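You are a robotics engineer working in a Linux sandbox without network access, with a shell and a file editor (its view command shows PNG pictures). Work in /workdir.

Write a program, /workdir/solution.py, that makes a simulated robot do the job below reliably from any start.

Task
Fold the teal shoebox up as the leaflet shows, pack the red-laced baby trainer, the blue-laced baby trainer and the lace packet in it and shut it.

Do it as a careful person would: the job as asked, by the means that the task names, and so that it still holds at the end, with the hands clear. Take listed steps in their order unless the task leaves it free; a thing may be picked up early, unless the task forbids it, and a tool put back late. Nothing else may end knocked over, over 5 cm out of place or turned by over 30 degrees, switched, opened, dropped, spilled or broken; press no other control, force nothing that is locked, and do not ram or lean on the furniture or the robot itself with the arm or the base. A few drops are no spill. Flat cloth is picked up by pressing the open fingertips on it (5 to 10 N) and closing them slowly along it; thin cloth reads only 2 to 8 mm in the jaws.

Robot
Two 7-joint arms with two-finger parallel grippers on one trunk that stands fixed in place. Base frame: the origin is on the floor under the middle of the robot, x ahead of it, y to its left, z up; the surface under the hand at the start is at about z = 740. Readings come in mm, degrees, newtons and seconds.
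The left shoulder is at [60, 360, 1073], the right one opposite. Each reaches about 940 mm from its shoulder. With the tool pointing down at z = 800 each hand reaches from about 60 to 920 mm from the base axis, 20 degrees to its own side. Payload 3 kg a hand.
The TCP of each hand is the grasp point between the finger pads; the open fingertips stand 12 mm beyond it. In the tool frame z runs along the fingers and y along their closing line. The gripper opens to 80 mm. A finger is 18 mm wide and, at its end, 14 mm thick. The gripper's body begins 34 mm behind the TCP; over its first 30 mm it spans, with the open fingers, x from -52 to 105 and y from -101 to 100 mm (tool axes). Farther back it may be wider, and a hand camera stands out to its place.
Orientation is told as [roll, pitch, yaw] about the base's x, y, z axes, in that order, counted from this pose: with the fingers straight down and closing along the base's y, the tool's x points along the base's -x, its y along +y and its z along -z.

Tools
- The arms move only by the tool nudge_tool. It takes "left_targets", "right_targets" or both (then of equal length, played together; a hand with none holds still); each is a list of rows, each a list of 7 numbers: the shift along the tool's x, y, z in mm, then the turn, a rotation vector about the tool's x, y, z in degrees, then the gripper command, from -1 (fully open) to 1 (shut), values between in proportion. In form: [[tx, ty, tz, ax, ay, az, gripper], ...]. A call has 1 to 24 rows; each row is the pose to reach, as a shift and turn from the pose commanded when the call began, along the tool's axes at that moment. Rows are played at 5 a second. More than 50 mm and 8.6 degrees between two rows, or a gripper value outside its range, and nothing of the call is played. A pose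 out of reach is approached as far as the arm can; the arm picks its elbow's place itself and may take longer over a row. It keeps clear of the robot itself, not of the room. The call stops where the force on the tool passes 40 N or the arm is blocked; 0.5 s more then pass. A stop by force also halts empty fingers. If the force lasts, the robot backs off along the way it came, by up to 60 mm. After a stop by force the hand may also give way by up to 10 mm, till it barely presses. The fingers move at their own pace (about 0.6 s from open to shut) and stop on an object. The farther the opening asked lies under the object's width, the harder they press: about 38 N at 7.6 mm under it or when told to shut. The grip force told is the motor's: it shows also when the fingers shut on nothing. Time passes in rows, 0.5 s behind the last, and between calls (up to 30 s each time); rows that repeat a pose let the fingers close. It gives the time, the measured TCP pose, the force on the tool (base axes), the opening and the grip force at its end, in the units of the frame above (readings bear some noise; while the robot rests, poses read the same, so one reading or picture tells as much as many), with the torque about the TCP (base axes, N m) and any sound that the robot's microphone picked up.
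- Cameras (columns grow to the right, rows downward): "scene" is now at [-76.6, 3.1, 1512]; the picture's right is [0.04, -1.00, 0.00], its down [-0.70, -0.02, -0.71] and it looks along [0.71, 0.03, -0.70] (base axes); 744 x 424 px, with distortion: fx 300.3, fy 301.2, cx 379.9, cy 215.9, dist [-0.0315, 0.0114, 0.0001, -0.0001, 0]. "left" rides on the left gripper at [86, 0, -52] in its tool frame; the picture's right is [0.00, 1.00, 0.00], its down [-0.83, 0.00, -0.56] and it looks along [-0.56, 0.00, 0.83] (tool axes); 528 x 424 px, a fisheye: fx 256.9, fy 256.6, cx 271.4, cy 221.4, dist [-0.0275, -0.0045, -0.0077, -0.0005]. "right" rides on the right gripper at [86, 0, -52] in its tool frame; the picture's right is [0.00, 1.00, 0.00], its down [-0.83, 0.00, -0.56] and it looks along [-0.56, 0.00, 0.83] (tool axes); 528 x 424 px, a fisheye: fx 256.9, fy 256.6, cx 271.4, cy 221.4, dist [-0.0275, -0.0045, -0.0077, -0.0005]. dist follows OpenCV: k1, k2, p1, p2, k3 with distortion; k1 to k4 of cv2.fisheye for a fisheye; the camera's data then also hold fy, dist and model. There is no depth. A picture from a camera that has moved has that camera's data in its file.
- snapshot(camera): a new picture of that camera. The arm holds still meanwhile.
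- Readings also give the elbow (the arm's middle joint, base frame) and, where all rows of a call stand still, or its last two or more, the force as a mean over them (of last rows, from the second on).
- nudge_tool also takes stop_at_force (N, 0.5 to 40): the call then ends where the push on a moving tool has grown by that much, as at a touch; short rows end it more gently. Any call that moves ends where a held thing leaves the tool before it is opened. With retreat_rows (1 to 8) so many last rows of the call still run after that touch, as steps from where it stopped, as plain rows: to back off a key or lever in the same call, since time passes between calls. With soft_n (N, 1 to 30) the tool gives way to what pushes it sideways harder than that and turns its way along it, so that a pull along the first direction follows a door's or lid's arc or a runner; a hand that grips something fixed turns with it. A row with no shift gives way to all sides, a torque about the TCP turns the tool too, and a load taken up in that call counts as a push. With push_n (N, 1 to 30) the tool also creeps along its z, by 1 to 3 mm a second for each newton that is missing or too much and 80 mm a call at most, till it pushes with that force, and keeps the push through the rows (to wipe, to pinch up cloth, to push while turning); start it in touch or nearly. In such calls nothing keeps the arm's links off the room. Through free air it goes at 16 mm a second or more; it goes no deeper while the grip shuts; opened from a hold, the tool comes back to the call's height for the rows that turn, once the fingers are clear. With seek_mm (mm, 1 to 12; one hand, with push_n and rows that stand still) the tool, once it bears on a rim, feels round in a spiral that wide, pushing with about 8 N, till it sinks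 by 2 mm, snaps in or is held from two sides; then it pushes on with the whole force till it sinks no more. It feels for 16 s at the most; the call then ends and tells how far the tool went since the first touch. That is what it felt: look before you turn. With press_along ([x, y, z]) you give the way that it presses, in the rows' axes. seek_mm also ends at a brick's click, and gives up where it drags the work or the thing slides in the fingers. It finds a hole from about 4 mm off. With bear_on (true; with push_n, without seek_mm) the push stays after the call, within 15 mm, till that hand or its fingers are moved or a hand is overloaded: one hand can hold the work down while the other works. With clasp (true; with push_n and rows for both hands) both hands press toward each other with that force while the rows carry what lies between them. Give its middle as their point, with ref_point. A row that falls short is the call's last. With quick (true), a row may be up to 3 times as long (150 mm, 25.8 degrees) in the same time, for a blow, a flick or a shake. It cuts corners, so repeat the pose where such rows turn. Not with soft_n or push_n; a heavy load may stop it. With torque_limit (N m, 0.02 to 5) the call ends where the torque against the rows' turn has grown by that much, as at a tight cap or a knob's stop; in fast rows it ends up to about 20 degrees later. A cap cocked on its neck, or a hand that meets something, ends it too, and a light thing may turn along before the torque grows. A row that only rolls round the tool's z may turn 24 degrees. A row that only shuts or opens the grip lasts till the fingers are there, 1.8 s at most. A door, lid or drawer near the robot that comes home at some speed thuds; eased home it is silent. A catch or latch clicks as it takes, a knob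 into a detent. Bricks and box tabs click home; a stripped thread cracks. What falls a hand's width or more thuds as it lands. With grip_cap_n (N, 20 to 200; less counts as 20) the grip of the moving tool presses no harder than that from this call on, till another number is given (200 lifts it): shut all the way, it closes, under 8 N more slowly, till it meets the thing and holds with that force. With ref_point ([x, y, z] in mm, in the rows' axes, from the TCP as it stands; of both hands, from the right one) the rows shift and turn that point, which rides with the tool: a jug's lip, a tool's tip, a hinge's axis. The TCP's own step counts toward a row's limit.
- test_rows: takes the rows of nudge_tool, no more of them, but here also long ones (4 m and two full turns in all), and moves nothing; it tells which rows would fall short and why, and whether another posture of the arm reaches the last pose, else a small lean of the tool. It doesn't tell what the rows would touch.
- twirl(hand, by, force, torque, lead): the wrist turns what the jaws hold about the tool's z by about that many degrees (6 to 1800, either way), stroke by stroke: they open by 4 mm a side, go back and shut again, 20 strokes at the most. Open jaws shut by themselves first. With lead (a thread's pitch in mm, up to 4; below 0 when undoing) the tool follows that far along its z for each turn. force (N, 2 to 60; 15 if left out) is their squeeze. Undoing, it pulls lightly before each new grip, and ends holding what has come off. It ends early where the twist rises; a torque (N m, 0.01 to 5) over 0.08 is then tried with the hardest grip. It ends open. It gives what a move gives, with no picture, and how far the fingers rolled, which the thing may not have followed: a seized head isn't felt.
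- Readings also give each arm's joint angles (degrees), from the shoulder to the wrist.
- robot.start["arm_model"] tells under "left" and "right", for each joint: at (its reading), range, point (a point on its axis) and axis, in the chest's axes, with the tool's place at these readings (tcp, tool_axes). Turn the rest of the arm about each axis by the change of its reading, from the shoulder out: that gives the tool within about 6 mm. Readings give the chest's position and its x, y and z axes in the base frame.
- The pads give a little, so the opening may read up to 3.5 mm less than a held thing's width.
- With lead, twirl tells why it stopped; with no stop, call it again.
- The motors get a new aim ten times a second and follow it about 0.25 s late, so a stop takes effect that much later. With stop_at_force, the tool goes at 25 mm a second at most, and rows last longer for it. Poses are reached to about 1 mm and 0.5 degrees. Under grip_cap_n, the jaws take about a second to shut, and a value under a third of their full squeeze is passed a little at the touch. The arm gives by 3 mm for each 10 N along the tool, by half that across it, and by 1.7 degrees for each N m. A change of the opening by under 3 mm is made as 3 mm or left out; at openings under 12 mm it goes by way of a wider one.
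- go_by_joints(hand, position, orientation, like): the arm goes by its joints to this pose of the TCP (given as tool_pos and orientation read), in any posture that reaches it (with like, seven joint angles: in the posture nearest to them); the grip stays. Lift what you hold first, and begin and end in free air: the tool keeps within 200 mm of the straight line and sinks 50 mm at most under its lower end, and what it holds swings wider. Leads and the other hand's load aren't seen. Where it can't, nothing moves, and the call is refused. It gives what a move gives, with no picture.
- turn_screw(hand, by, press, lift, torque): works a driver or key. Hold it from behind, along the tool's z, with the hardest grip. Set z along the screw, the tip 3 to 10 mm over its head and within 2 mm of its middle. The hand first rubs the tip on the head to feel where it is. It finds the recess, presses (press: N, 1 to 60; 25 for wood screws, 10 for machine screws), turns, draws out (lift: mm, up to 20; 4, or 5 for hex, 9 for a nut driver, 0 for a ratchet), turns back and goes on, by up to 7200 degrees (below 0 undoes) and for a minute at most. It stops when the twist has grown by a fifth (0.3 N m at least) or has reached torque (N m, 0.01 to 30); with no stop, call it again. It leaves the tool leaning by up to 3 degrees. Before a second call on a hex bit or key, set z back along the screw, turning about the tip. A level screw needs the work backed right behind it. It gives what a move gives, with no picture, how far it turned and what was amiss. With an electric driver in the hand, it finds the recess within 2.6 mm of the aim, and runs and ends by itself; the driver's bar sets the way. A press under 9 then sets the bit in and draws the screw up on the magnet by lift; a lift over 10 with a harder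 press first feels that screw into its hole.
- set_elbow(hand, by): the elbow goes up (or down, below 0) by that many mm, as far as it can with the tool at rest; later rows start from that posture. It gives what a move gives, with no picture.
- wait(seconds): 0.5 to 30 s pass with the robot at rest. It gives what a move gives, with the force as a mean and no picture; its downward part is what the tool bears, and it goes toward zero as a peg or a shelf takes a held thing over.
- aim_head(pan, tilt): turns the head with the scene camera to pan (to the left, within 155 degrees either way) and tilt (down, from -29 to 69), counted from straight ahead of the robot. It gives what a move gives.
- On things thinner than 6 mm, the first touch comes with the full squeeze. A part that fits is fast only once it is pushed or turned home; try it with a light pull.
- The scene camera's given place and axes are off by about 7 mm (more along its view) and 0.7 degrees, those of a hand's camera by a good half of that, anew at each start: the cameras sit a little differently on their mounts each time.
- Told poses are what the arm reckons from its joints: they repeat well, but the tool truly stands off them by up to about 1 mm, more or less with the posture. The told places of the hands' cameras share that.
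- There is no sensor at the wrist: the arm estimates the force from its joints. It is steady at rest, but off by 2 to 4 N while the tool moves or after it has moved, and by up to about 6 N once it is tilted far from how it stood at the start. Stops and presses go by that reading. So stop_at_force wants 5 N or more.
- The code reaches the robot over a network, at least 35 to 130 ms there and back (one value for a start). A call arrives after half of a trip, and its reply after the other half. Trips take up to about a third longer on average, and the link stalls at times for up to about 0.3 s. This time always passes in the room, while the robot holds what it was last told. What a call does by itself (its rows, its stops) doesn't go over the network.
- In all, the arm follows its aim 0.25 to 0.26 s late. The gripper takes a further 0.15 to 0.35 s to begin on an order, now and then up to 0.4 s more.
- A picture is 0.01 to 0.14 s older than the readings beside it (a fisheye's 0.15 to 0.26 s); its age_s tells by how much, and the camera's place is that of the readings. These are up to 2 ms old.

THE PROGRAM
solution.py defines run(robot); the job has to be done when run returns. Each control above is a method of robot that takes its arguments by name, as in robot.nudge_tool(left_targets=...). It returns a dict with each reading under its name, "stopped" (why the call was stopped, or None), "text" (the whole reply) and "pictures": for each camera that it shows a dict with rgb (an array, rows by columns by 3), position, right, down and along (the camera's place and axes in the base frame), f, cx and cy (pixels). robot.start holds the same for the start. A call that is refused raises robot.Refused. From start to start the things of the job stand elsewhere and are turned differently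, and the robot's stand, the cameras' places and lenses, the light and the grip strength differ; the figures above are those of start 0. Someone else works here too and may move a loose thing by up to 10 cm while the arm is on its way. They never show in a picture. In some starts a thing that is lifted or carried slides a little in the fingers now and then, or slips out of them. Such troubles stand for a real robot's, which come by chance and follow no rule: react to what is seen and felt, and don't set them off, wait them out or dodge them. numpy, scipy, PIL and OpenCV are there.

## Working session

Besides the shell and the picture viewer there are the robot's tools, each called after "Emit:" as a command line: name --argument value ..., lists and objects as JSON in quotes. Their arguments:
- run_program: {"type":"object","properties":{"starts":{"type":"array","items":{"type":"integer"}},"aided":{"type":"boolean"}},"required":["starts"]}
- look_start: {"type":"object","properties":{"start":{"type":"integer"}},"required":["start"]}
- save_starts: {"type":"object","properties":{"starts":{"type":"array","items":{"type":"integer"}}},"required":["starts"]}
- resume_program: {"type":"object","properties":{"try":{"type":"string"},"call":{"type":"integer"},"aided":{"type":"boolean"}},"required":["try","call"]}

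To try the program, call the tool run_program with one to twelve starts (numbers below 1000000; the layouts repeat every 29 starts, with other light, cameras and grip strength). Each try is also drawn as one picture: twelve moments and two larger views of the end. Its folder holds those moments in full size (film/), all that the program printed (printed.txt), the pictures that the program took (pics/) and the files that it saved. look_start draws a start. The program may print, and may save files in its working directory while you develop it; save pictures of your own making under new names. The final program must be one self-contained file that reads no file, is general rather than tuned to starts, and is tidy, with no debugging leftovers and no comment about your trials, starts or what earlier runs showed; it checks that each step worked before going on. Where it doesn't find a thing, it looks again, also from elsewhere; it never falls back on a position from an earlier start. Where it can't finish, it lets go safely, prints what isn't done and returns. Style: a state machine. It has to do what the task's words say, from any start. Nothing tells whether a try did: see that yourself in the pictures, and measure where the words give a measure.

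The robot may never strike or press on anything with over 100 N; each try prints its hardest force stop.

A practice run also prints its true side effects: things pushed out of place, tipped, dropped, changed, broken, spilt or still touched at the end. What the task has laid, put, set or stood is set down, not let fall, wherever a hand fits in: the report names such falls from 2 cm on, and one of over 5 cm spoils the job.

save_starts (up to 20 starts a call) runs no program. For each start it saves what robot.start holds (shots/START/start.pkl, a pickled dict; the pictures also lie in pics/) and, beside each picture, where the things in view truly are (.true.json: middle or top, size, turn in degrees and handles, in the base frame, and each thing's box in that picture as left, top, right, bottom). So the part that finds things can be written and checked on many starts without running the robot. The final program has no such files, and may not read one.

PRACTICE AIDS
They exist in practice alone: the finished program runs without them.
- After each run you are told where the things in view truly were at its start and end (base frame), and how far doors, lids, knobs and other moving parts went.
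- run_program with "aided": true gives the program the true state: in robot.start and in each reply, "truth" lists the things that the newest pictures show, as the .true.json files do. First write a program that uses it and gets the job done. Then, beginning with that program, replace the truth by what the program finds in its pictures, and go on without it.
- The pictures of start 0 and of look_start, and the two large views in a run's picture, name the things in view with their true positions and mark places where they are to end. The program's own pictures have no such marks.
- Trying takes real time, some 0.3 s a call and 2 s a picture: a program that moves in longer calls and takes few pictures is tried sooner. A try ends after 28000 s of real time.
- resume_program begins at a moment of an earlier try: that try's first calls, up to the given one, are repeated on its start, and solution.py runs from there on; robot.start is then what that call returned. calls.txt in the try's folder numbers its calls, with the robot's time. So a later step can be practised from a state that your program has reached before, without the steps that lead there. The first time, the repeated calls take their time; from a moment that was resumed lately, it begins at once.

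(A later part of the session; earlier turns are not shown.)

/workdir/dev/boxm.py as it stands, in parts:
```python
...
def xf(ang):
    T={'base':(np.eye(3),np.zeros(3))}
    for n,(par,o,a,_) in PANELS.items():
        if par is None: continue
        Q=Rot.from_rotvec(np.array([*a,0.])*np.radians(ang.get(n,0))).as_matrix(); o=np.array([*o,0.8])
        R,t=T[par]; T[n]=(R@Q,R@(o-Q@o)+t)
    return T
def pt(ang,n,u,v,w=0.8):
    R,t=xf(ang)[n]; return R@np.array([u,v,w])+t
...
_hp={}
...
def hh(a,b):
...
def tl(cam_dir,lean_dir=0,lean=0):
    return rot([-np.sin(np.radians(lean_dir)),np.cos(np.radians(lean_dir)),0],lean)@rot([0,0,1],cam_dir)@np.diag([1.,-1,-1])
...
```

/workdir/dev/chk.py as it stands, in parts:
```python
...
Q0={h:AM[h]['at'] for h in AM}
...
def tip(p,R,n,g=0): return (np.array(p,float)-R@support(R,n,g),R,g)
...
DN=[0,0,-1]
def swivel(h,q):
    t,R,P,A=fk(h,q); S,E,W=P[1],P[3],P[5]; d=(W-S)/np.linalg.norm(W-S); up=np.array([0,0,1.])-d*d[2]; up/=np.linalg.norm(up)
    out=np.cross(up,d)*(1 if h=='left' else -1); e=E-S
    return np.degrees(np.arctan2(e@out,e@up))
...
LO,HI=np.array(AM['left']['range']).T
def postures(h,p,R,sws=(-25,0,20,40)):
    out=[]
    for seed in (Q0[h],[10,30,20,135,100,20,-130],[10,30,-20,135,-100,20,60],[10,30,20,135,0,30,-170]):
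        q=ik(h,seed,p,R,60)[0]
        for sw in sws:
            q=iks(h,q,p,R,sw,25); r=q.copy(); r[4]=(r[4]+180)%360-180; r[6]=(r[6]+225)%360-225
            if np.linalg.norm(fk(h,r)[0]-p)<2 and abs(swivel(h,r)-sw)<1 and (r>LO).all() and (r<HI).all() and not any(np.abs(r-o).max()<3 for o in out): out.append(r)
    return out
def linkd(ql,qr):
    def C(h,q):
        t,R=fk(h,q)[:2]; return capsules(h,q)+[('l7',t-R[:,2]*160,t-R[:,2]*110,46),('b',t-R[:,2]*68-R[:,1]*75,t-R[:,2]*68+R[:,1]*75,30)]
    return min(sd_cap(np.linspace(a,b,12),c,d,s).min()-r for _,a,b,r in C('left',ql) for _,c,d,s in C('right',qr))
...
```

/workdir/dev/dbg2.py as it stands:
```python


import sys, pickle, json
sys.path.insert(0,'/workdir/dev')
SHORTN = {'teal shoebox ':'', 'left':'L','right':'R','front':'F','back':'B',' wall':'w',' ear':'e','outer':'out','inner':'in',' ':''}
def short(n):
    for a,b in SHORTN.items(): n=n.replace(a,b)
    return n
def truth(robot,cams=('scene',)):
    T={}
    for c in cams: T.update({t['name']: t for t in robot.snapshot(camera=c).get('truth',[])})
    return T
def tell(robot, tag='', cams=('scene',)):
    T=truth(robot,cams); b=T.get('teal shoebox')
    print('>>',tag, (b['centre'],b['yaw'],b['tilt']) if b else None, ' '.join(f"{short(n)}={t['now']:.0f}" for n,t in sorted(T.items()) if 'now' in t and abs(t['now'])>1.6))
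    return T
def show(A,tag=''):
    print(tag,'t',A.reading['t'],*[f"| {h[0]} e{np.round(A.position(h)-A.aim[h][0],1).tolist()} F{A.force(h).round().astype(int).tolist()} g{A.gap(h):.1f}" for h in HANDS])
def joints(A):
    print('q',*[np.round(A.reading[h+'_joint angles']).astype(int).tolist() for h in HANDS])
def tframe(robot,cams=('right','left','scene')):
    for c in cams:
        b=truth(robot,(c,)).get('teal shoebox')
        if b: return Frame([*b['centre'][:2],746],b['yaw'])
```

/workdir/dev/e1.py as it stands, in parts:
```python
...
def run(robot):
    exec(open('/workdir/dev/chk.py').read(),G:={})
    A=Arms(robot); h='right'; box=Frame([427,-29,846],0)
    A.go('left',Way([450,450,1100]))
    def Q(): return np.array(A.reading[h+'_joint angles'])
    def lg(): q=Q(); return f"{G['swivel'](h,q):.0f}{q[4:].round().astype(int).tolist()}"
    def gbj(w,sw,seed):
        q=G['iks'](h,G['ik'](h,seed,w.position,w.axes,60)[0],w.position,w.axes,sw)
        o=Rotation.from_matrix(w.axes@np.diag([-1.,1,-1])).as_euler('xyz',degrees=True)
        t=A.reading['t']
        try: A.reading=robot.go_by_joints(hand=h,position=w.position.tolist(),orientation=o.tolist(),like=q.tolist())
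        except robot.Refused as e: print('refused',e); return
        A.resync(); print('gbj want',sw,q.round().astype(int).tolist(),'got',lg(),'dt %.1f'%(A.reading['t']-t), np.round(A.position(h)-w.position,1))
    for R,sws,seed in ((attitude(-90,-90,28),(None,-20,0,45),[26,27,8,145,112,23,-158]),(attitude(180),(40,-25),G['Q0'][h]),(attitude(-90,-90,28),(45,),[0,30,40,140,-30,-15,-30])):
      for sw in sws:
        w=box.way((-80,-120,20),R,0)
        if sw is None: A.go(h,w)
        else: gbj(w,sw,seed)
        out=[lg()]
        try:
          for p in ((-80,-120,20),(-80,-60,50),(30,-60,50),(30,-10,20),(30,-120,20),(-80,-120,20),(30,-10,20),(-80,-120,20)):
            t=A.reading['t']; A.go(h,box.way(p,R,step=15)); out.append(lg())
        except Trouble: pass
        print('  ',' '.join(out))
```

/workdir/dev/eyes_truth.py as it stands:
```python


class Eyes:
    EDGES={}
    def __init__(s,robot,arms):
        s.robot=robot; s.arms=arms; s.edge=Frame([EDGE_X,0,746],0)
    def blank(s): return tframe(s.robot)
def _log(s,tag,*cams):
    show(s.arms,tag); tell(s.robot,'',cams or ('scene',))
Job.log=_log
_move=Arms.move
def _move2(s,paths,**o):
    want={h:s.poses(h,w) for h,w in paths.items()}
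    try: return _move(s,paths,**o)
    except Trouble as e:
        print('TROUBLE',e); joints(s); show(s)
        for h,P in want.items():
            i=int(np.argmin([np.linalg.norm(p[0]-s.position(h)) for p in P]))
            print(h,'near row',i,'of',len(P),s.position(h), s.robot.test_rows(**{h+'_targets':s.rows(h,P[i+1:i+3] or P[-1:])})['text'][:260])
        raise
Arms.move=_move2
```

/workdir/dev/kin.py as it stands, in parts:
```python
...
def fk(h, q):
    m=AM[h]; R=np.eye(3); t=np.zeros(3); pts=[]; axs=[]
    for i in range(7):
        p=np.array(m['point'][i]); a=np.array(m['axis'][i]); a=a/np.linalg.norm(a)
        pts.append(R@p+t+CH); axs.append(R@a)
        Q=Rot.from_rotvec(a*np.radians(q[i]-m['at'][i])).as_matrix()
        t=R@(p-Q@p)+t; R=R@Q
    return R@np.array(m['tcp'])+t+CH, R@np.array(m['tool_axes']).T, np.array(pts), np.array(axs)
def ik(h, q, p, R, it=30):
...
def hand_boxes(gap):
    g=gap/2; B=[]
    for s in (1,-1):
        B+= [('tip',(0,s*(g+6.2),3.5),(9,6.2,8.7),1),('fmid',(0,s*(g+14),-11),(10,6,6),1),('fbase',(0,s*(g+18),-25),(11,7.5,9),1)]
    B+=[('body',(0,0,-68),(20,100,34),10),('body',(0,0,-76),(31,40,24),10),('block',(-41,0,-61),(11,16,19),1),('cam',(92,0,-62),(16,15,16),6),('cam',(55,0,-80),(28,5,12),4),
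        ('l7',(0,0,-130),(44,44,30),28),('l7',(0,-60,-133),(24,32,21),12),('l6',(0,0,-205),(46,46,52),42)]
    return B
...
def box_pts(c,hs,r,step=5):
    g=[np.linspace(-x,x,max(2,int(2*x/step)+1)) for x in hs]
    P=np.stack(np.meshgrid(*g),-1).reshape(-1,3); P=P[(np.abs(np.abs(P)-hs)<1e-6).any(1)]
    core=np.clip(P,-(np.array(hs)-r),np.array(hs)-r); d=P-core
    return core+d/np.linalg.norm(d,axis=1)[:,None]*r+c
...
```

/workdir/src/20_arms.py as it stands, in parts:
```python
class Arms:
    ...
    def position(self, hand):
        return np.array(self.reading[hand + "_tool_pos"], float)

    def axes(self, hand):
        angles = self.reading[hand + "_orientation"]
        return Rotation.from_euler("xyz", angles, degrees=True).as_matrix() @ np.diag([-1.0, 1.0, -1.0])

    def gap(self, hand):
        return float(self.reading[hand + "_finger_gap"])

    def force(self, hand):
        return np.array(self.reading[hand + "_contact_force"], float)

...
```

Emit:
run_program --starts '[8]' --aided true

```text
start 8: the program ran to its end; ended at 135 s after 61 calls; force stops 0; side effects: none; picture: runs/025_start8/film.png
truly, at the start (base frame, mm): teal shoebox middle [541.0, 43.0, 747.0], turned -90.0 degrees; red-laced baby trainer middle [655.0, 284.0, 766.0], turned -127.0 degrees; teal shoebox inside top [545.0, 43.0, 748.0], turned -90.0 degrees; blue-laced baby trainer middle [715.0, -229.0, 766.0], turned -158.0 degrees; lace packet middle [492.0, -322.0, 755.0], turned -6.0 degrees; teal shoebox left wall top middle [540.0, 188.0, 747.0], turned to -0.0 degrees (shut 90.0, open 0.0); teal shoebox left outer wall middle [540.0, 157.0, 747.0], turned to 0.0 degrees (shut 90.0, open 0.0); teal shoebox left inner wall middle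 [540.0, 219.0, 747.0], turned to -0.0 degrees (shut 90.0, open 0.0); teal shoebox left back ear middle [623.0, 151.0, 747.0], turned to 0.0 degrees (shut 90.0, open 0.0); teal shoebox left front ear middle [457.0, 151.0, 747.0], turned to -0.0 degrees (shut 90.0, open 0.0); teal shoebox right inner wall middle [542.0, -133.0, 747.0], turned to -0.0 degrees (shut 90.0, open 0.0); teal shoebox right wall top middle [541.0, -102.0, 747.0], turned to -0.0 degrees (shut 90.0, open 0.0); teal shoebox back wall middle [625.0, 43.0, 747.0], turned to -0.0 degrees (shut 90.0, open 0.0); packing kit board middle [616.0, 43.0, 743.0], turned -90.0 degrees; teal shoebox left lid wing middle [710.0, 143.0, 747.0], turned to 0.0 degrees (shut 90.0, open 0.0); teal shoebox right outer wall middle [541.0, -71.0, 747.0], turned to 0.0 degrees (shut 90.0, open 0.0)
truly, at the end (base frame, mm): teal shoebox middle [541.0, 43.0, 747.0], turned -90.0 degrees; red-laced baby trainer middle [655.0, 284.0, 766.0], turned -127.0 degrees; teal shoebox inside top [545.0, 43.0, 748.0], turned -90.0 degrees; blue-laced baby trainer middle [715.0, -229.0, 766.0], turned -158.0 degrees; lace packet middle [492.0, -322.0, 755.0], turned -6.0 degrees; teal shoebox right front ear middle [458.0, -65.0, 747.0], turned to -0.0 degrees (shut 90.0, open 0.0); teal shoebox right inner wall middle [542.0, -133.0, 747.0], turned to -0.0 degrees (shut 90.0, open 0.0); teal shoebox right wall top middle [541.0, -102.0, 747.0], turned to -0.0 degrees (shut 90.0, open 0.0); teal shoebox right outer wall middle [541.0, -71.0, 747.0], turned to 0.0 degrees (shut 90.0, open 0.0); teal shoebox front wall middle [457.0, 43.0, 747.0], turned to 0.0 degrees (shut 90.0, open 0.0); teal shoebox right back ear middle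 [624.0, -65.0, 747.0], turned to 0.0 degrees (shut 90.0, open 0.0); teal shoebox left front ear middle [457.0, 151.0, 747.0], turned to -0.0 degrees (shut 90.0, open 0.0); packing kit board middle [616.0, 43.0, 743.0], turned -90.0 degrees; teal shoebox back wall middle [625.0, 43.0, 747.0], turned to -0.0 degrees (shut 90.0, open 0.0); teal shoebox left outer wall middle [540.0, 157.0, 747.0], turned to 0.0 degrees (shut 90.0, open 0.0); teal shoebox right lid wing middle [711.0, -55.0, 747.0], turned to 0.0 degrees (shut 90.0, open 0.0)
truly, parts that move: teal shoebox left wall top turns from 90 (shut) to 0 (open) degrees: -0 at the start, -0 to -0 on the way, -0 at the end; teal shoebox left outer wall turns from 90 (shut) to 0 (open) degrees: 0 at the start, 0 to 0 on the way, 0 at the end; teal shoebox left inner wall turns from 90 (shut) to 0 (open) degrees: -0 at the start, -0 to -0 on the way, -0 at the end; teal shoebox left back ear turns from 90 (shut) to 0 (open) degrees: 0 at the start, 0 to 0 on the way, 0 at the end; teal shoebox left front ear turns from 90 (shut) to 0 (open) degrees: -0 at the start, -0 to -0 on the way, -0 at the end; teal shoebox right inner wall turns from 90 (shut) to 0 (open) degrees: -0 at the start, -0 to -0 on the way, -0 at the end; teal shoebox right wall top turns from 90 (shut) to 0 (open) degrees: -0 at the start, -0 to -0 on the way, -0 at the end; teal shoebox back wall turns from 90 (shut) to 0 (open) degrees: -0 at the start, -0 to -0 on the way, -0 at the end
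   1[77, 22, -126] 1[77, 22, -126] 0[71, 20, -111] -1[60, 28, -110] -1[67, 24, -112] -1[64, 29, -122] 0[78, 22, -127] -1[67, 24, -112] 1[77, 22, -126]
gbj want -20 [-35, -21, 73, 163, 88, 41, -130] got -17[87, 38, -130] dt 3.0 [ 0.2 -0.4  0.1]
   -17[87, 38, -130] -17[87, 38, -130] -22[86, 40, -118] -17[75, 42, -118] -24[85, 44, -119] -20[79, 45, -130] -20[88, 41, -130] -27[86, 46, -119] -19[88, 40, -130]
gbj want 0 [37, -7, 0, 164, 78, 23, -127] got -0[78, 23, -127] dt 2.8 [0.1 0.  0.1]
   -0[78, 23, -127] -0[78, 23, -127] -1[72, 22, -112] 0[59, 28, -110] 1[65, 23, -111] -0[64, 28, -122] -1[78, 23, -127] 1[64, 23, -111] -1[78, 24, -127]
gbj want 45 [127, -45, -91, 148, -238, -24, 172] got 21[-160, -19, 84] dt 6.4 [0.1 0.1 0.3]
TROUBLE the right arm fell short by 15 mm, 1 degrees
q [0, -28, -12, 142, -6, 66, -8] [165, -29, -140, 119, -162, -30, 94]
 t 75.5 | l e[0.0, -0.1, 0.0] F[-1, 2, 1] g80.0 | r e[0.0, 0.0, 0.0] F[0, -1, 0] g0.0
right near row 6 of 8 [442.4 -90.7 896. ] right hand would fall short: row 1 (row 1: joint 1, 5 at its end (1 is at the shoulder); short by 9.0 mm and 1.0 degrees; another posture of the arm reaches the last pose)
   21[-160, -19, 84] 21[-160, -19, 84] 14[-149, -22, 84]
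gbj want 40 [111, -40, -87, 159, -65, 45, 80] got 37[-62, 43, 79] dt 3.3 [ 0.3  0.2 -0.2]
   37[-62, 43, 79] 36[-62, 42, 79] 35[-54, 46, 81] 37[-53, 50, 71] 38[-56, 49, 77] 37[-58, 45, 68] 34[-60, 40, 78] 37[-55, 47, 76] 32[-59, 39, 77]
gbj want -25 [-35, -25, 82, 161, 50, 34, 2] got -23[47, 32, 3] dt 5.4 [0.2 0.3 0.3]
   -23[47, 32, 3] -23[47, 32, 4] -27[45, 40, 11] -24[39, 41, 7] -28[45, 41, 8] -23[43, 35, -3] -23[48, 32, 3] -29[46, 42, 7] -22[47, 32, 4]
refused it found no way there; nothing moved
   -22[47, 32, 4] -6[81, 28, -128] -9[78, 28, -116] 4[55, 24, -108] 11[50, 15, -102] 5[58, 24, -119] -8[83, 30, -129] 12[50, 15, -102] -8[83, 30, -129]
```

```bash
cd /workdir
cat > dev/fake.py <<'E'
import glob,sys,pickle
exec(open('/workdir/dev/chk.py').read())
M={}
exec(''.join(open(f).read() for f in sorted(glob.glob('/workdir/src/*.py')) if 'eyes' not in f),M)
R0=np.diag([-1.,1,-1])
from boxm import _hp
def lowest(p,R,g,xe):
    g=round(g/10)*10
    if g not in _hp: _hp[g]=[(b[0],box_pts(np.array(b[1],float),b[2],b[3],6)) for b in hand_boxes(g)]
    out=[]
    for n,P in _hp[g]:
        if n=='tip': continue
        X=P@R.T+p; out.append((np.minimum(np.maximum(X[:,2]-746,xe-X[:,0]),np.maximum(X[:,2]-740,xe-10-X[:,0])).min(),n))
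    return min(out)
class Fake:
    class Refused(Exception): pass
    def __init__(s,xe=400,verbose=True):
        s.q={h:np.array(Q0[h],float) for h in Q0}; s.cmd={h:fk(h,s.q[h])[:2] for h in Q0}; s.g={h:80. for h in Q0}; s.xe=xe; s.t=0; s.v=verbose; s.reset(); s.start=s.read(); s.box=None; s.ang=None
    def reset(s): s.w={}
    def worst(s,k,v,n=''):
        if k not in s.w or v<s.w[k][0]: s.w[k]=(v,n)
    def read(s):
        r={'stopped':None,'t':s.t,'text':''}
        for h in s.q:
            p,R=s.cmd[h]; r.update({h+'_tool_pos':p.tolist(),h+'_orientation':Rot.from_matrix(R@R0).as_euler('xyz',degrees=True).tolist(),h+'_finger_gap':s.g[h],h+'_contact_force':[0,0,0],h+'_joint angles':s.q[h].tolist()})
        return r
    def check(s,hands):
        for h in hands:
            q=s.q[h]; m=np.minimum(q-LO,HI-q); s.worst('lim'+h[0],m.min(),f'q{m.argmin()+1}')
            t,R,P,A=fk(h,q); J=np.vstack([np.cross(A,t-P).T/300,A.T]); s.worst('sv'+h[0],100*np.linalg.svd(J)[1][-1])
            s.worst('tab'+h[0],*lowest(*s.cmd[h],s.g[h],s.xe))
        s.worst('link',linkd(s.q['left'],s.q['right']))
        if np.linalg.norm(s.cmd['left'][0]-s.cmd['right'][0])<260:
            o=hh(*[(*s.cmd[h],round(s.g[h]/10)*10) for h in ('left','right')]); k=min(o,key=o.get); s.worst('hh',o[k],'-'.join(k))
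    def nudge_tool(s,left_targets=None,right_targets=None,**kw):
        T={h:r for h,r in (('left',left_targets),('right',right_targets)) if r}; base=dict(s.cmd)
        for i in range(len(next(iter(T.values())))):
            for h,rows in T.items():
                r=rows[i]; p0,Rb=base[h]; p=p0+Rb@np.array(r[:3]); R=Rb@Rot.from_rotvec(np.radians(r[3:6])).as_matrix()
                q,e=ik(h,s.q[h],p,R); s.worst('step'+h[0],-np.abs(q-s.q[h]).max()); s.q[h]=q; s.cmd[h]=(p,R); s.g[h]=(1-r[6])*40
                if e>1: s.worst('IK'+h[0],-e)
            s.t+=.2; s.check(T)
        return s.read()
    def go_by_joints(s,hand,position,orientation,like):
        p=np.array(position); R=Rot.from_euler('xyz',orientation,degrees=True).as_matrix()@R0
        q,e=ik(hand,like,p,R,100); s.q[hand]=q; s.cmd[hand]=(p,R)
        if s.v and np.abs(q-like).max()>12: print('   like',hand,list(like),'->',q.round().astype(int).tolist(),round(e))
        s.check([hand]); return s.read()
    def wait(s,seconds): return s.read()
    def report(s,tag=''):
        if s.v: print(tag,' '.join(f'{k}:{v:.0f}{n and "("+n+")"}' for k,(v,n) in s.w.items() if not(k[:3]=='lim' and v>20 or k[:2]=='sv' and v>12 or k[:3]=='tab' and v>15 or k[:4]=='step' and v>-12 or k=='hh' and v>40)),*[f"{h[0]}{swivel(h,s.q[h]):.0f}{s.q[h].round().astype(int).tolist()}".replace(' ','') for h in s.q])
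        w=s.w; s.reset(); return w
def make(xe=400,box=None,verbose=True):
    R=Fake(xe,verbose)
    class Eyes:
        def __init__(s,*a): s.edge=M['Frame']([xe,0,746],0); s.box=box or M['Frame']([xe+32,-30,746],0)
        def __getattr__(s,n): return lambda *a,**k: s.box
    M['Eyes']=Eyes; J=M['Job'](R); J.bear=lambda *a,**k:None; J.log=lambda tag,*a:R.report(tag); M['joints']=lambda *a:None
    return J,R
E
cat > /tmp/a.py <<'E'
exec(open('/workdir/dev/fake.py').read())
for xe in (388,447):
  F=(np.array([xe+32,-30,746.]),np.eye(3))
  ang={'front':110}; n=xf(ang)['front'][0][:,2]
  L=tip((-5,25,1.6),tl(90,90,24),DN); R=tip(pt(ang,'front',-70,-100,0),tl(-90,-90,28),n)
  for name,L,R in (('ph1',L,R),('ph1b',tip((25,20,1.6),tl(70,70,24),DN),R),('ph2',tip((186,0,1.6),tl(0,0,20),DN,60),tip(pt({'front':157},'front',30,-100,0),tl(-90,-90,25),xf({'front':157})['front'][0][:,2]))):
    A=postures('left',F[0]+L[0],L[1],(-25,-10,5,20,35)); B=postures('right',F[0]+R[0],R[1],(-25,-10,5,20,35))
    print(xe,name,[(round(swivel('right',b)),b[4:6].round().astype(int).tolist()) for b in B])
    for a in A: print('   ',round(swivel('left',a)),a.round().astype(int).tolist(),[round(linkd(a,b)) for b in B])
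E
python3 /tmp/a.py
```

```text
388 ph1 [(-25, [108, 42]), (-10, [105, 29]), (5, [103, 15]), (20, [106, 2]), (35, [34, -15]), (5, [-72, -23]), (20, [-37, -15])]
    -10 [42, 42, -14, 119, -100, -30, 49] [78, 78, 78, 78, 78, 78, 78]
    5 [24, 42, 7, 114, -127, -20, 69] [78, 78, 78, 78, 78, 78, 78]
    35 [3, 50, 48, 113, 132, -20, -192] [25, 18, 12, 6, 78, 78, 78]
    -25 [90, 39, -41, 131, 99, 36, -123] [-26, -27, -26, -20, 33, 61, 61]
    -10 [68, 31, -19, 131, 92, 24, -125] [-20, -23, -25, -21, 47, 62, 62]
    5 [40, 30, 10, 131, 83, 11, -124] [-16, -20, -22, -21, 52, 61, 61]
    20 [14, 35, 35, 134, 60, -2, -110] [-14, -14, -12, -4, 38, 64, 64]
388 ph1b [(-25, [108, 42]), (-10, [105, 29]), (5, [103, 15]), (20, [106, 2]), (35, [34, -15]), (5, [-72, -23]), (20, [-37, -15])]
    -25 [82, 40, -40, 125, 84, 45, -133] [-11, -16, -20, -22, 58, 74, 74]
    -10 [61, 33, -18, 126, 73, 33, -130] [-1, -7, -13, -17, 72, 74, 74]
    5 [34, 32, 9, 127, 57, 21, -122] [3, -3, -8, -12, 74, 74, 74]
    20 [7, 37, 33, 131, 22, 11, -98] [21, 19, 19, 25, 73, 74, 74]
    35 [-14, 50, 46, 130, -39, 14, -52] [74, 74, 74, 74, 74, 74, 74]
388 ph2 [(-25, [95, 40]), (-10, [87, 27]), (5, [76, 15]), (20, [48, 2]), (5, [-131, -25])]
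    -25 [54, 60, -29, 76, 38, 71, -166] [-10, -14, -11, 21, -3]
    -10 [42, 56, -12, 78, 23, 66, -159] [6, 6, 10, 41, 6]
    5 [29, 55, 6, 78, 6, 64, -151] [19, 18, 25, 41, 19]
    20 [16, 58, 24, 78, -11, 64, -142] [30, 30, 36, 41, 35]
    35 [5, 64, 39, 77, -27, 67, -134] [41, 40, 41, 41, 41]
447 ph1 [(-25, [100, 43]), (-10, [95, 30]), (5, [89, 17]), (20, [77, 4]), (5, [-106, -23]), (20, [-152, -16])]
    -25 [80, 42, -38, 124, 92, 38, -121] [-25, -25, -25, -24, 61, 61]
    -10 [60, 35, -17, 124, 82, 26, -120] [-19, -21, -21, -18, 61, 61]
    5 [35, 33, 9, 125, 68, 14, -114] [-15, -16, -16, -14, 62, 62]
    20 [8, 38, 32, 131, 26, 2, -84] [23, 24, 24, 22, 78, 78]
    35 [-15, 52, 43, 126, -62, 11, -16] [78, 78, 78, 78, 78, 78]
    5 [23, 49, 7, 98, -142, -27, 85] [78, 78, 78, 78, 78, 78]
447 ph1b [(-25, [100, 43]), (-10, [95, 30]), (5, [89, 17]), (20, [77, 4]), (5, [-106, -23]), (20, [-152, -16])]
    -25 [73, 44, -37, 116, 78, 47, -130] [-10, -13, -14, -9, 74, 74]
    -10 [54, 38, -16, 117, 65, 36, -126] [-1, -4, -4, 1, 74, 74]
    5 [30, 36, 8, 119, 47, 25, -116] [5, 3, 2, 7, 74, 74]
    20 [6, 41, 30, 122, 14, 17, -95] [26, 25, 25, 27, 74, 74]
    35 [-13, 52, 45, 121, -29, 20, -64] [74, 74, 74, 74, 74, 74]
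447 ph2 [(-25, [88, 42]), (-10, [78, 30]), (5, [63, 18]), (20, [26, 7]), (35, [-48, 11])]
    -25 [44, 71, -26, 53, 35, 80, -162] [-21, -18, -6, 36, 36]
    -10 [36, 68, -11, 54, 20, 77, -157] [-6, -3, 11, 41, 41]
    5 [27, 68, 5, 55, 5, 75, -152] [8, 11, 25, 41, 41]
    20 [19, 70, 21, 54, -10, 76, -146] [20, 23, 38, 41, 41]
    35 [12, 74, 36, 54, -26, 78, -141] [30, 34, 41, 41, 41]
```

```bash
cd /workdir && ls && cat mk.sh && wc -l src/* dev/*
```

```text
__pycache__
dev
mk.sh
pics
runs
shots
solution.py
src
start0
#!/bin/bash
cd /workdir; cat src/*.py dev/dbg2.py dev/eyes_truth.py dev/${1:-e1}.py > solution.py; python3 -m py_compile solution.py
     70 src/10_geom.py
     56 src/15_box.py
     86 src/20_arms.py
    142 src/40_job.py
      0 dev/__pycache__
     63 dev/base.py
     78 dev/boxm.py
     20 dev/cam.py
     45 dev/chk.py
     26 dev/dbg.py
     24 dev/dbg2.py
     27 dev/e1.py
     21 dev/eyes_truth.py
     59 dev/fake.py
      2 dev/head.py
     58 dev/kin.py
     13 dev/util.py
    790 totalwc: dev/__pycache__: Is a directory
```

```bash
cd /workdir && cat src/10_geom.py src/15_box.py src/20_arms.py src/40_job.py
```

```text
import cv2
import numpy as np
from scipy.spatial.transform import Rotation

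HANDS = ("left", "right")
UP = np.array([0.0, 0.0, 1.0])
TIP = 12.2          # fingertips beyond the TCP
FINGER = 12.4       # thickness of a fingertip
CARD = 1.6


class Trouble(Exception):
    """A step did not go as it should."""


def turn(axis, degrees):
    axis = np.asarray(axis, float)
    return Rotation.from_rotvec(axis / np.linalg.norm(axis) * np.radians(degrees)).as_matrix()


def wrap(degrees, period=360.0):
    return (degrees + period / 2) % period - period / 2


def heading(degrees):
    return np.array([np.cos(np.radians(degrees)), np.sin(np.radians(degrees)), 0.0])


def attitude(camera, toward=0.0, lean=0.0):
    """Tool axes: fingers down, the camera's side at heading `camera`, the wrist leaning `toward`."""
    return turn(heading(toward + 90), lean) @ turn(UP, camera) @ np.diag([1.0, -1.0, -1.0])


def foremost(axes, direction, gap=0.0):
    """The point of the fingertips (tool frame) that leads in `direction`."""
    corners = np.array([(x, y * (gap / 2 + FINGER), TIP) for x in (-9, 9) for y in (-1, 1)])
    ahead = axes.T @ np.asarray(direction, float) / np.linalg.norm(direction)
    reach = corners @ ahead
    middle = np.average(corners, axis=0, weights=np.exp((reach - reach.max()) / 5))
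    return middle + ahead * (reach.max() - middle @ ahead)


class Frame:
    """A level frame on the board."""

    def __init__(self, origin, yaw):
        self.origin = np.array(origin, float)
        self.yaw = float(yaw)
        self.axes = turn(UP, yaw)

    def __call__(self, point):
        return self.origin + np.asarray(point, float) @ self.axes.T

    def local(self, point):
        return (np.asarray(point, float) - self.origin) @ self.axes

    def way(self, point, axes, gap=None, step=8.0, part=(0, 0, 0)):
        """A waypoint that puts `part` of the tool at `point`, both given in this frame."""
        return Way(self(np.asarray(point, float) - axes @ np.asarray(part, float)), self.axes @ axes, gap, step)

    def touch(self, point, axes, direction, gap=0.0, step=8.0):
        """A waypoint that puts the fingertip leading in `direction` at `point`."""
        return self.way(point, axes, gap, step, foremost(axes, direction, gap))


class Way:
    """A waypoint of the TCP; None keeps what was before. `step` is the travel of one row in mm."""

    def __init__(self, position=None, axes=None, gap=None, step=40.0):
        self.position, self.axes, self.gap, self.step = position, axes, gap, step


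def mirrored(outline):
    return [(-u, v) for u, v in outline][::-1]


def box_panels():
    """name: (parent, point on the crease, its axis, outline), flat, u to the right and v to the lid."""
    ear = [(83, 57.5), (136, 57.5), (136, 95), (112, 109), (83, 111)]
    panels = {
        "base": (None, None, None, [(-85.5, -56), (85.5, -56), (85.5, 56), (-85.5, 56)]),
        "front": ("base", (0, -56), (-1, 0),
                  [(-83, -113), (-10, -113), (-7, -106), (0, -103), (7, -106), (10, -113), (83, -113),
                   (83, -56), (-83, -56)]),
        "back": ("base", (0, 56), (1, 0), [(-83, 56), (83, 56), (83, 113), (-83, 113)]),
        "lid": ("back", (0, 113), (1, 0),
                [(-78.5, 113), (78.5, 113), (78.5, 218), (73.5, 222.5), (-73.5, 222.5), (-78.5, 218)]),
        "tuck": ("lid", (0, 222.5), (1, 0),
                 [(-73.5, 222.5), (73.5, 222.5), (73, 255), (67, 269), (54, 275), (-54, 275), (-67, 269), (-73, 255)]),
    }
    for side, sign in (("R", 1), ("L", -1)):
        for name, parent, crease, outline in (
                ("fe", "front", 83, [(u, -v) for u, v in ear][::-1]),
                ("be", "back", 83, ear),
                ("out", "base", 85.5, [(85.5, -56), (142.5, -56), (142.5, 56), (85.5, 56)]),
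                ("top", side + "out", 142.5, [(142.5, -54), (147.7, -54), (147.7, 54), (142.5, 54)]),
                ("in", side + "top", 147.7, [(147.7, -54), (204, -51), (204, 51), (147.7, 54)]),
                ("wing", "lid", 78.5,
                 [(78.5, 114), (88, 116), (100, 124), (112, 137), (127, 162), (127, 200), (78.5, 218)])):
            panels[side + name] = (parent, (crease * sign, 0), (0, -sign), outline if sign > 0 else mirrored(outline))
    return panels


PANELS = box_panels()


def placements(folds):
    """Rotation and shift of every panel for the given crease angles."""
    placed = {"base": (np.eye(3), np.zeros(3))}
    for name, (parent, point, axis, _) in PANELS.items():
        if parent:
            bend, point = turn((*axis, 0), folds.get(name, 0.0)), np.array([*point, CARD / 2])
            axes, shift = placed[parent]
            placed[name] = (axes @ bend, axes @ (point - bend @ point) + shift)
    return placed


def spot(folds, name, u, v, w=0.0):
    """Where the point (u, v, w) of a panel lies, and the normal of the panel's inner face."""
    axes, shift = placements(folds)[name]
    return axes @ np.array([u, v, w], float) + shift, axes[:, 2]


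def blend(first, second, share):
    twist = Rotation.from_matrix(first.T @ second).as_rotvec()
    return first @ Rotation.from_rotvec(twist * np.clip(share, 0, 1)).as_matrix()


class Arms:
    """Plays waypoints as rows and keeps track of the commanded poses."""

    def __init__(self, robot):
        self.robot = robot
        self.reading = robot.start
        self.aim = {}
        self.opening = {hand: self.gap(hand) for hand in HANDS}
        self.resync()

    def position(self, hand):
        return np.array(self.reading[hand + "_tool_pos"], float)

    def axes(self, hand):
        angles = self.reading[hand + "_orientation"]
        return Rotation.from_euler("xyz", angles, degrees=True).as_matrix() @ np.diag([-1.0, 1.0, -1.0])

    def gap(self, hand):
        return float(self.reading[hand + "_finger_gap"])

    def force(self, hand):
        return np.array(self.reading[hand + "_contact_force"], float)

    def resync(self, hands=HANDS):
        for hand in hands:
            self.aim[hand] = (self.position(hand), self.axes(hand))

    def miss(self, hand):
        position, axes = self.aim[hand]
        twist = Rotation.from_matrix(self.axes(hand).T @ axes).magnitude()
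        return np.linalg.norm(self.position(hand) - position), np.degrees(twist)

    def poses(self, hand, ways):
        (position, axes), gap = self.aim[hand], self.opening[hand]
        out = []
        for way in ways:
            goal = position if way.position is None else np.asarray(way.position, float)
            goal_axes = axes if way.axes is None else way.axes
            goal_gap = gap if way.gap is None else way.gap
            twist = Rotation.from_matrix(axes.T @ goal_axes).as_rotvec()
            count = int(max(1, np.ceil(np.linalg.norm(goal - position) / way.step),
                            np.ceil(np.degrees(np.linalg.norm(twist)) / min(8.0, 2 + way.step / 2))))
            for share in np.arange(1, count + 1) / count:
                out.append((position + (goal - position) * share,
                            axes @ Rotation.from_rotvec(twist * share).as_matrix(), goal_gap))
            position, axes, gap = goal, goal_axes, goal_gap
        return out

    def rows(self, hand, poses):
        origin, basis = self.aim[hand]
        return [[*(basis.T @ (position - origin)).tolist(),
                 *np.degrees(Rotation.from_matrix(basis.T @ axes).as_rotvec()).tolist(),
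                 float(np.clip(1 - gap / 40, -1, 1))] for position, axes, gap in poses]

    def move(self, paths, **options):
        """Play {hand: waypoints}. True if a touch that was asked for ended the move."""
        poses = {hand: self.poses(hand, ways) for hand, ways in paths.items()}
        length = max(map(len, poses.values()))
        for first in range(0, length, 24):
            part = {hand: (path + path[-1:] * length)[first:min(first + 24, length)] for hand, path in poses.items()}
            rows = {hand + "_targets": self.rows(hand, path) for hand, path in part.items()}
            self.reading = self.robot.nudge_tool(**rows, **options)
            for hand, path in part.items():
                self.aim[hand], self.opening[hand] = path[-1][:2], path[-1][2]
            if self.reading["stopped"]:
                self.resync()
                if "stop_at_force" in options:
                    return True
                raise Trouble(f"the arm was stopped: {self.reading['stopped']}")
            for hand in part:
                distance, angle = self.miss(hand)
                if distance > 13 or angle > 7:
                    self.resync(part)
                    raise Trouble(f"the {hand} arm fell short by {distance:.0f} mm, {angle:.0f} degrees")
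        return False

    def go(self, hand, *ways, **options):
        return self.move({hand: ways}, **options)

    def shift(self, hand, offset, step=8.0, gap=None):
        return Way(self.aim[hand][0] + np.asarray(offset, float), None, gap, step)

    def wait(self, seconds=0.5):
        self.reading = self.robot.wait(seconds=seconds)


DRAG_SPOTS = [(176, 0), (-176, 0), (40, -84), (-40, -84), (30, 248), (-30, 248),
              (101, 175), (-101, 175), (108, -80), (-108, -80)]
HUB = np.array([0.0, 50.0, 0.0])


class Job:
    def __init__(self, robot):
        self.robot = robot
        self.arms = Arms(robot)
        self.eyes = Eyes(robot, self.arms)

    def press(self, hand, box, point, axes, gap=0.0, force=25.0):
        """Hold the card down with the fingertips."""
        arms, point = self.arms, np.array([*point, CARD])
        arms.go(hand, box.touch(point + 70 * UP, axes, -UP, gap, 40), box.touch(point + 6 * UP, axes, -UP, gap, 16),
                box.touch(point - 3 * UP, axes, -UP, gap, 4))
        self.bear(hand, force)

    def bear(self, hand, force):
        """Sink the hand, which is about in touch, till it bears down with that force."""
        arms = self.arms
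        for _ in range(4):
            lacking = force - arms.force(hand)[2]
            if abs(lacking) < 3:
                return
            arms.go(hand, arms.shift(hand, -UP * np.clip(lacking / 4.5, -3, 3.5)))

    def stroke(self, box, goal):
        """One drag of the flat blank toward `goal`, with a fingertip of each hand pressed on it."""
        arms, edge = self.arms, self.eyes.edge
        spots = [box((u, v, 0)) for u, v in DRAG_SPOTS]
        twist, travel = wrap(goal.yaw - box.yaw), goal(HUB) - box(HUB)

        def slide(point, share):
            arm = point - box(HUB)
            return (turn(UP, twist * share) @ arm - arm + travel * share) / 0.72

        share = min(1.0, 65 / max(np.linalg.norm(slide(point, 0.1)) * 10 for point in spots))
        spots = [p for p in spots if min(edge.local(p + k * slide(p, share))[0] for k in (0, 0.9)) > 15]
        ends = {"left": max(spots, key=lambda p: p[1]), "right": min(spots, key=lambda p: p[1])}
        ways = {hand: slide(point, share) for hand, point in ends.items()}
        starts = {hand: ends[hand] - 0.15 * ways[hand] + (CARD + TIP) * UP for hand in HANDS}
        facing = {"left": attitude(145), "right": attitude(215)}
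        arms.move({hand: [Way(starts[hand] + 70 * UP, facing[hand], 0), Way(starts[hand] + 4 * UP, step=20),
                          Way(starts[hand] - 3 * UP, step=4)] for hand in HANDS})
        paths = {}
        for hand in HANDS:
            start = np.array([*starts[hand][:2], arms.position(hand)[2] - 2.5])
            end = start + ways[hand]
            paths[hand] = [Way(start), Way(end, step=np.linalg.norm(ways[hand]) / 8 + 0.01), Way(),
                           Way(end + 10 * UP, step=4), Way(end + 130 * UP)]
        arms.move(paths)

    def drag_to(self, goal_for, near, straight):
        for _ in range(25):
            box = self.eyes.blank()
            goal = goal_for(box)
            if np.linalg.norm(goal(HUB) - box(HUB)) < near and abs(wrap(goal.yaw - box.yaw)) < straight:
                return box
            self.stroke(box, goal)
        raise Trouble("the blank does not follow the fingertips")

    def place_blank(self):
        """Bring the blank to the table's edge, its lid to the left and its near side jutting out."""
        edge = self.eyes.edge
        box = self.eyes.blank()
        hub = edge((135, 0, 0))

        def about(yaw):
            return Frame(hub - turn(UP, yaw) @ HUB, yaw)

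        if abs(wrap(box.yaw - edge.yaw)) > 12:
            self.drag_to(lambda now: about(now.yaw), 25, 180)
            self.drag_to(lambda now: about(edge.yaw), 40, 8)
        self.drag_to(lambda now: Frame(edge((32, -30, 0)), edge.yaw), 3.5, 1.2)

    def let_go(self, hand, box, away):
        arms = self.arms
        arms.go(hand, arms.shift(hand, 12 * UP), arms.shift(hand, box.axes @ away, 35))

    def hold_far_side(self, hand, box):
        """Press the far side flap down, clear of the sweep of the ears and the wings."""
        self.press(hand, box, (186, 0), attitude(0, 0, 20), gap=60)

    def fold_front(self):
        arms = self.arms
        box = self.eyes.blank()
        hook, push = attitude(-90, -90, 30), attitude(-90, -90, 25)
        under = (0, 0.7, 0.7)
        arms.go("right", box.touch((-80, -130, 110), hook, under, step=40))
        self.press("left", box, (-5, 25), attitude(90, 90, 24))

        def along(angle, u):
            point, normal = spot({"front": angle}, "front", u, -100)
            return box.touch(point, blend(hook, push, (angle - 50) / 40), normal)

        lift = [box.touch(spot({"front": angle}, "front", -80, -113)[0] + (0, 7, -12), hook, under, step=6)
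                for angle in range(0, 61, 10)]
        arms.go("right", box.touch((-80, -130, 10), hook, under, step=25), box.touch((-80, -130, -17), hook, under),
                box.touch((-80, -106, -17), hook, under, step=5), *lift,
                *(along(angle, -70) for angle in (*range(70, 111, 10), *range(100, 59, -10))),
                box.touch((-70, -115, 40), push, (0, 1, 0)), box.touch((30, -115, 40), push, (0, 1, 0), step=25))
        self.let_go("left", box, (60, 60, 110))
        self.log('phase1','left'); joints(arms)
        box = self.eyes.blank()
        self.hold_far_side("left", box)
        arms.go("right", box.touch((30, -115, 32), push, (0, 1, 0)), *(along(a, 30) for a in (*range(60, 141, 10),)))
        for a in (146,152,157):
            arms.go("right", along(a,30)); self.log(a,'right')
        joints(arms)
        arms.go("right", *(along(a, 30) for a in range(150, 79, -10)), box.touch((30, -90, 50), push, (0, 1, 0)),
                box.way((30, -150, 130), push, step=30))
        self.let_go("left", box, (0, 120, 150))

    def fold_back(self):
        arms = self.arms
        box = self.eyes.blank()
        under = (0, -0.7, 0.7)

        def at(u, v, w, lean, step=10.0):
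            return box.touch((u, v, w), attitude(90, 90, lean), under, step=step)

        def along(angle):
            point, normal = spot({"back": angle}, "back", np.interp(angle, (95, 130), (50, 20)), 102)
            return box.touch(point, attitude(90, 90, np.interp(angle, (95, 120), (45, 25))), normal)

        arms.go("left", at(-73, 295, 120, 30, 40))
        arms.go("right", box.way((120, -130, 150), attitude(-45), 60, 40))
        self.hold_far_side("right", box)
        arms.go("left", at(-73, 292, 10, 30, 25), at(-73, 292, -17, 30), at(-73, 266, -17, 30, 5), at(-73, 263, 15, 35, 6),
                at(-68, 250, 45, 52))
        self.log('45','left')
        arms.go("left", at(0, 235, 70, 58), at(55, 215, 92, 68), at(55, 182, 106, 70))
        self.log('106','left')
        arms.go("left", at(55, 146, 112, 70), at(55, 100, 88, 66), at(55, 72, 66, 56), along(95))
        self.log('95','left')
        arms.go("left", *map(along, (*range(105, 146, 10), 152, 157)))
        self.log('157','left')
        arms.go("left", *map(along, range(150, 89, -10)), at(50, 95, 52, 45), at(50, 160, 130, 30, 30))
        self.let_go("right", box, (30, -120, 180))
```

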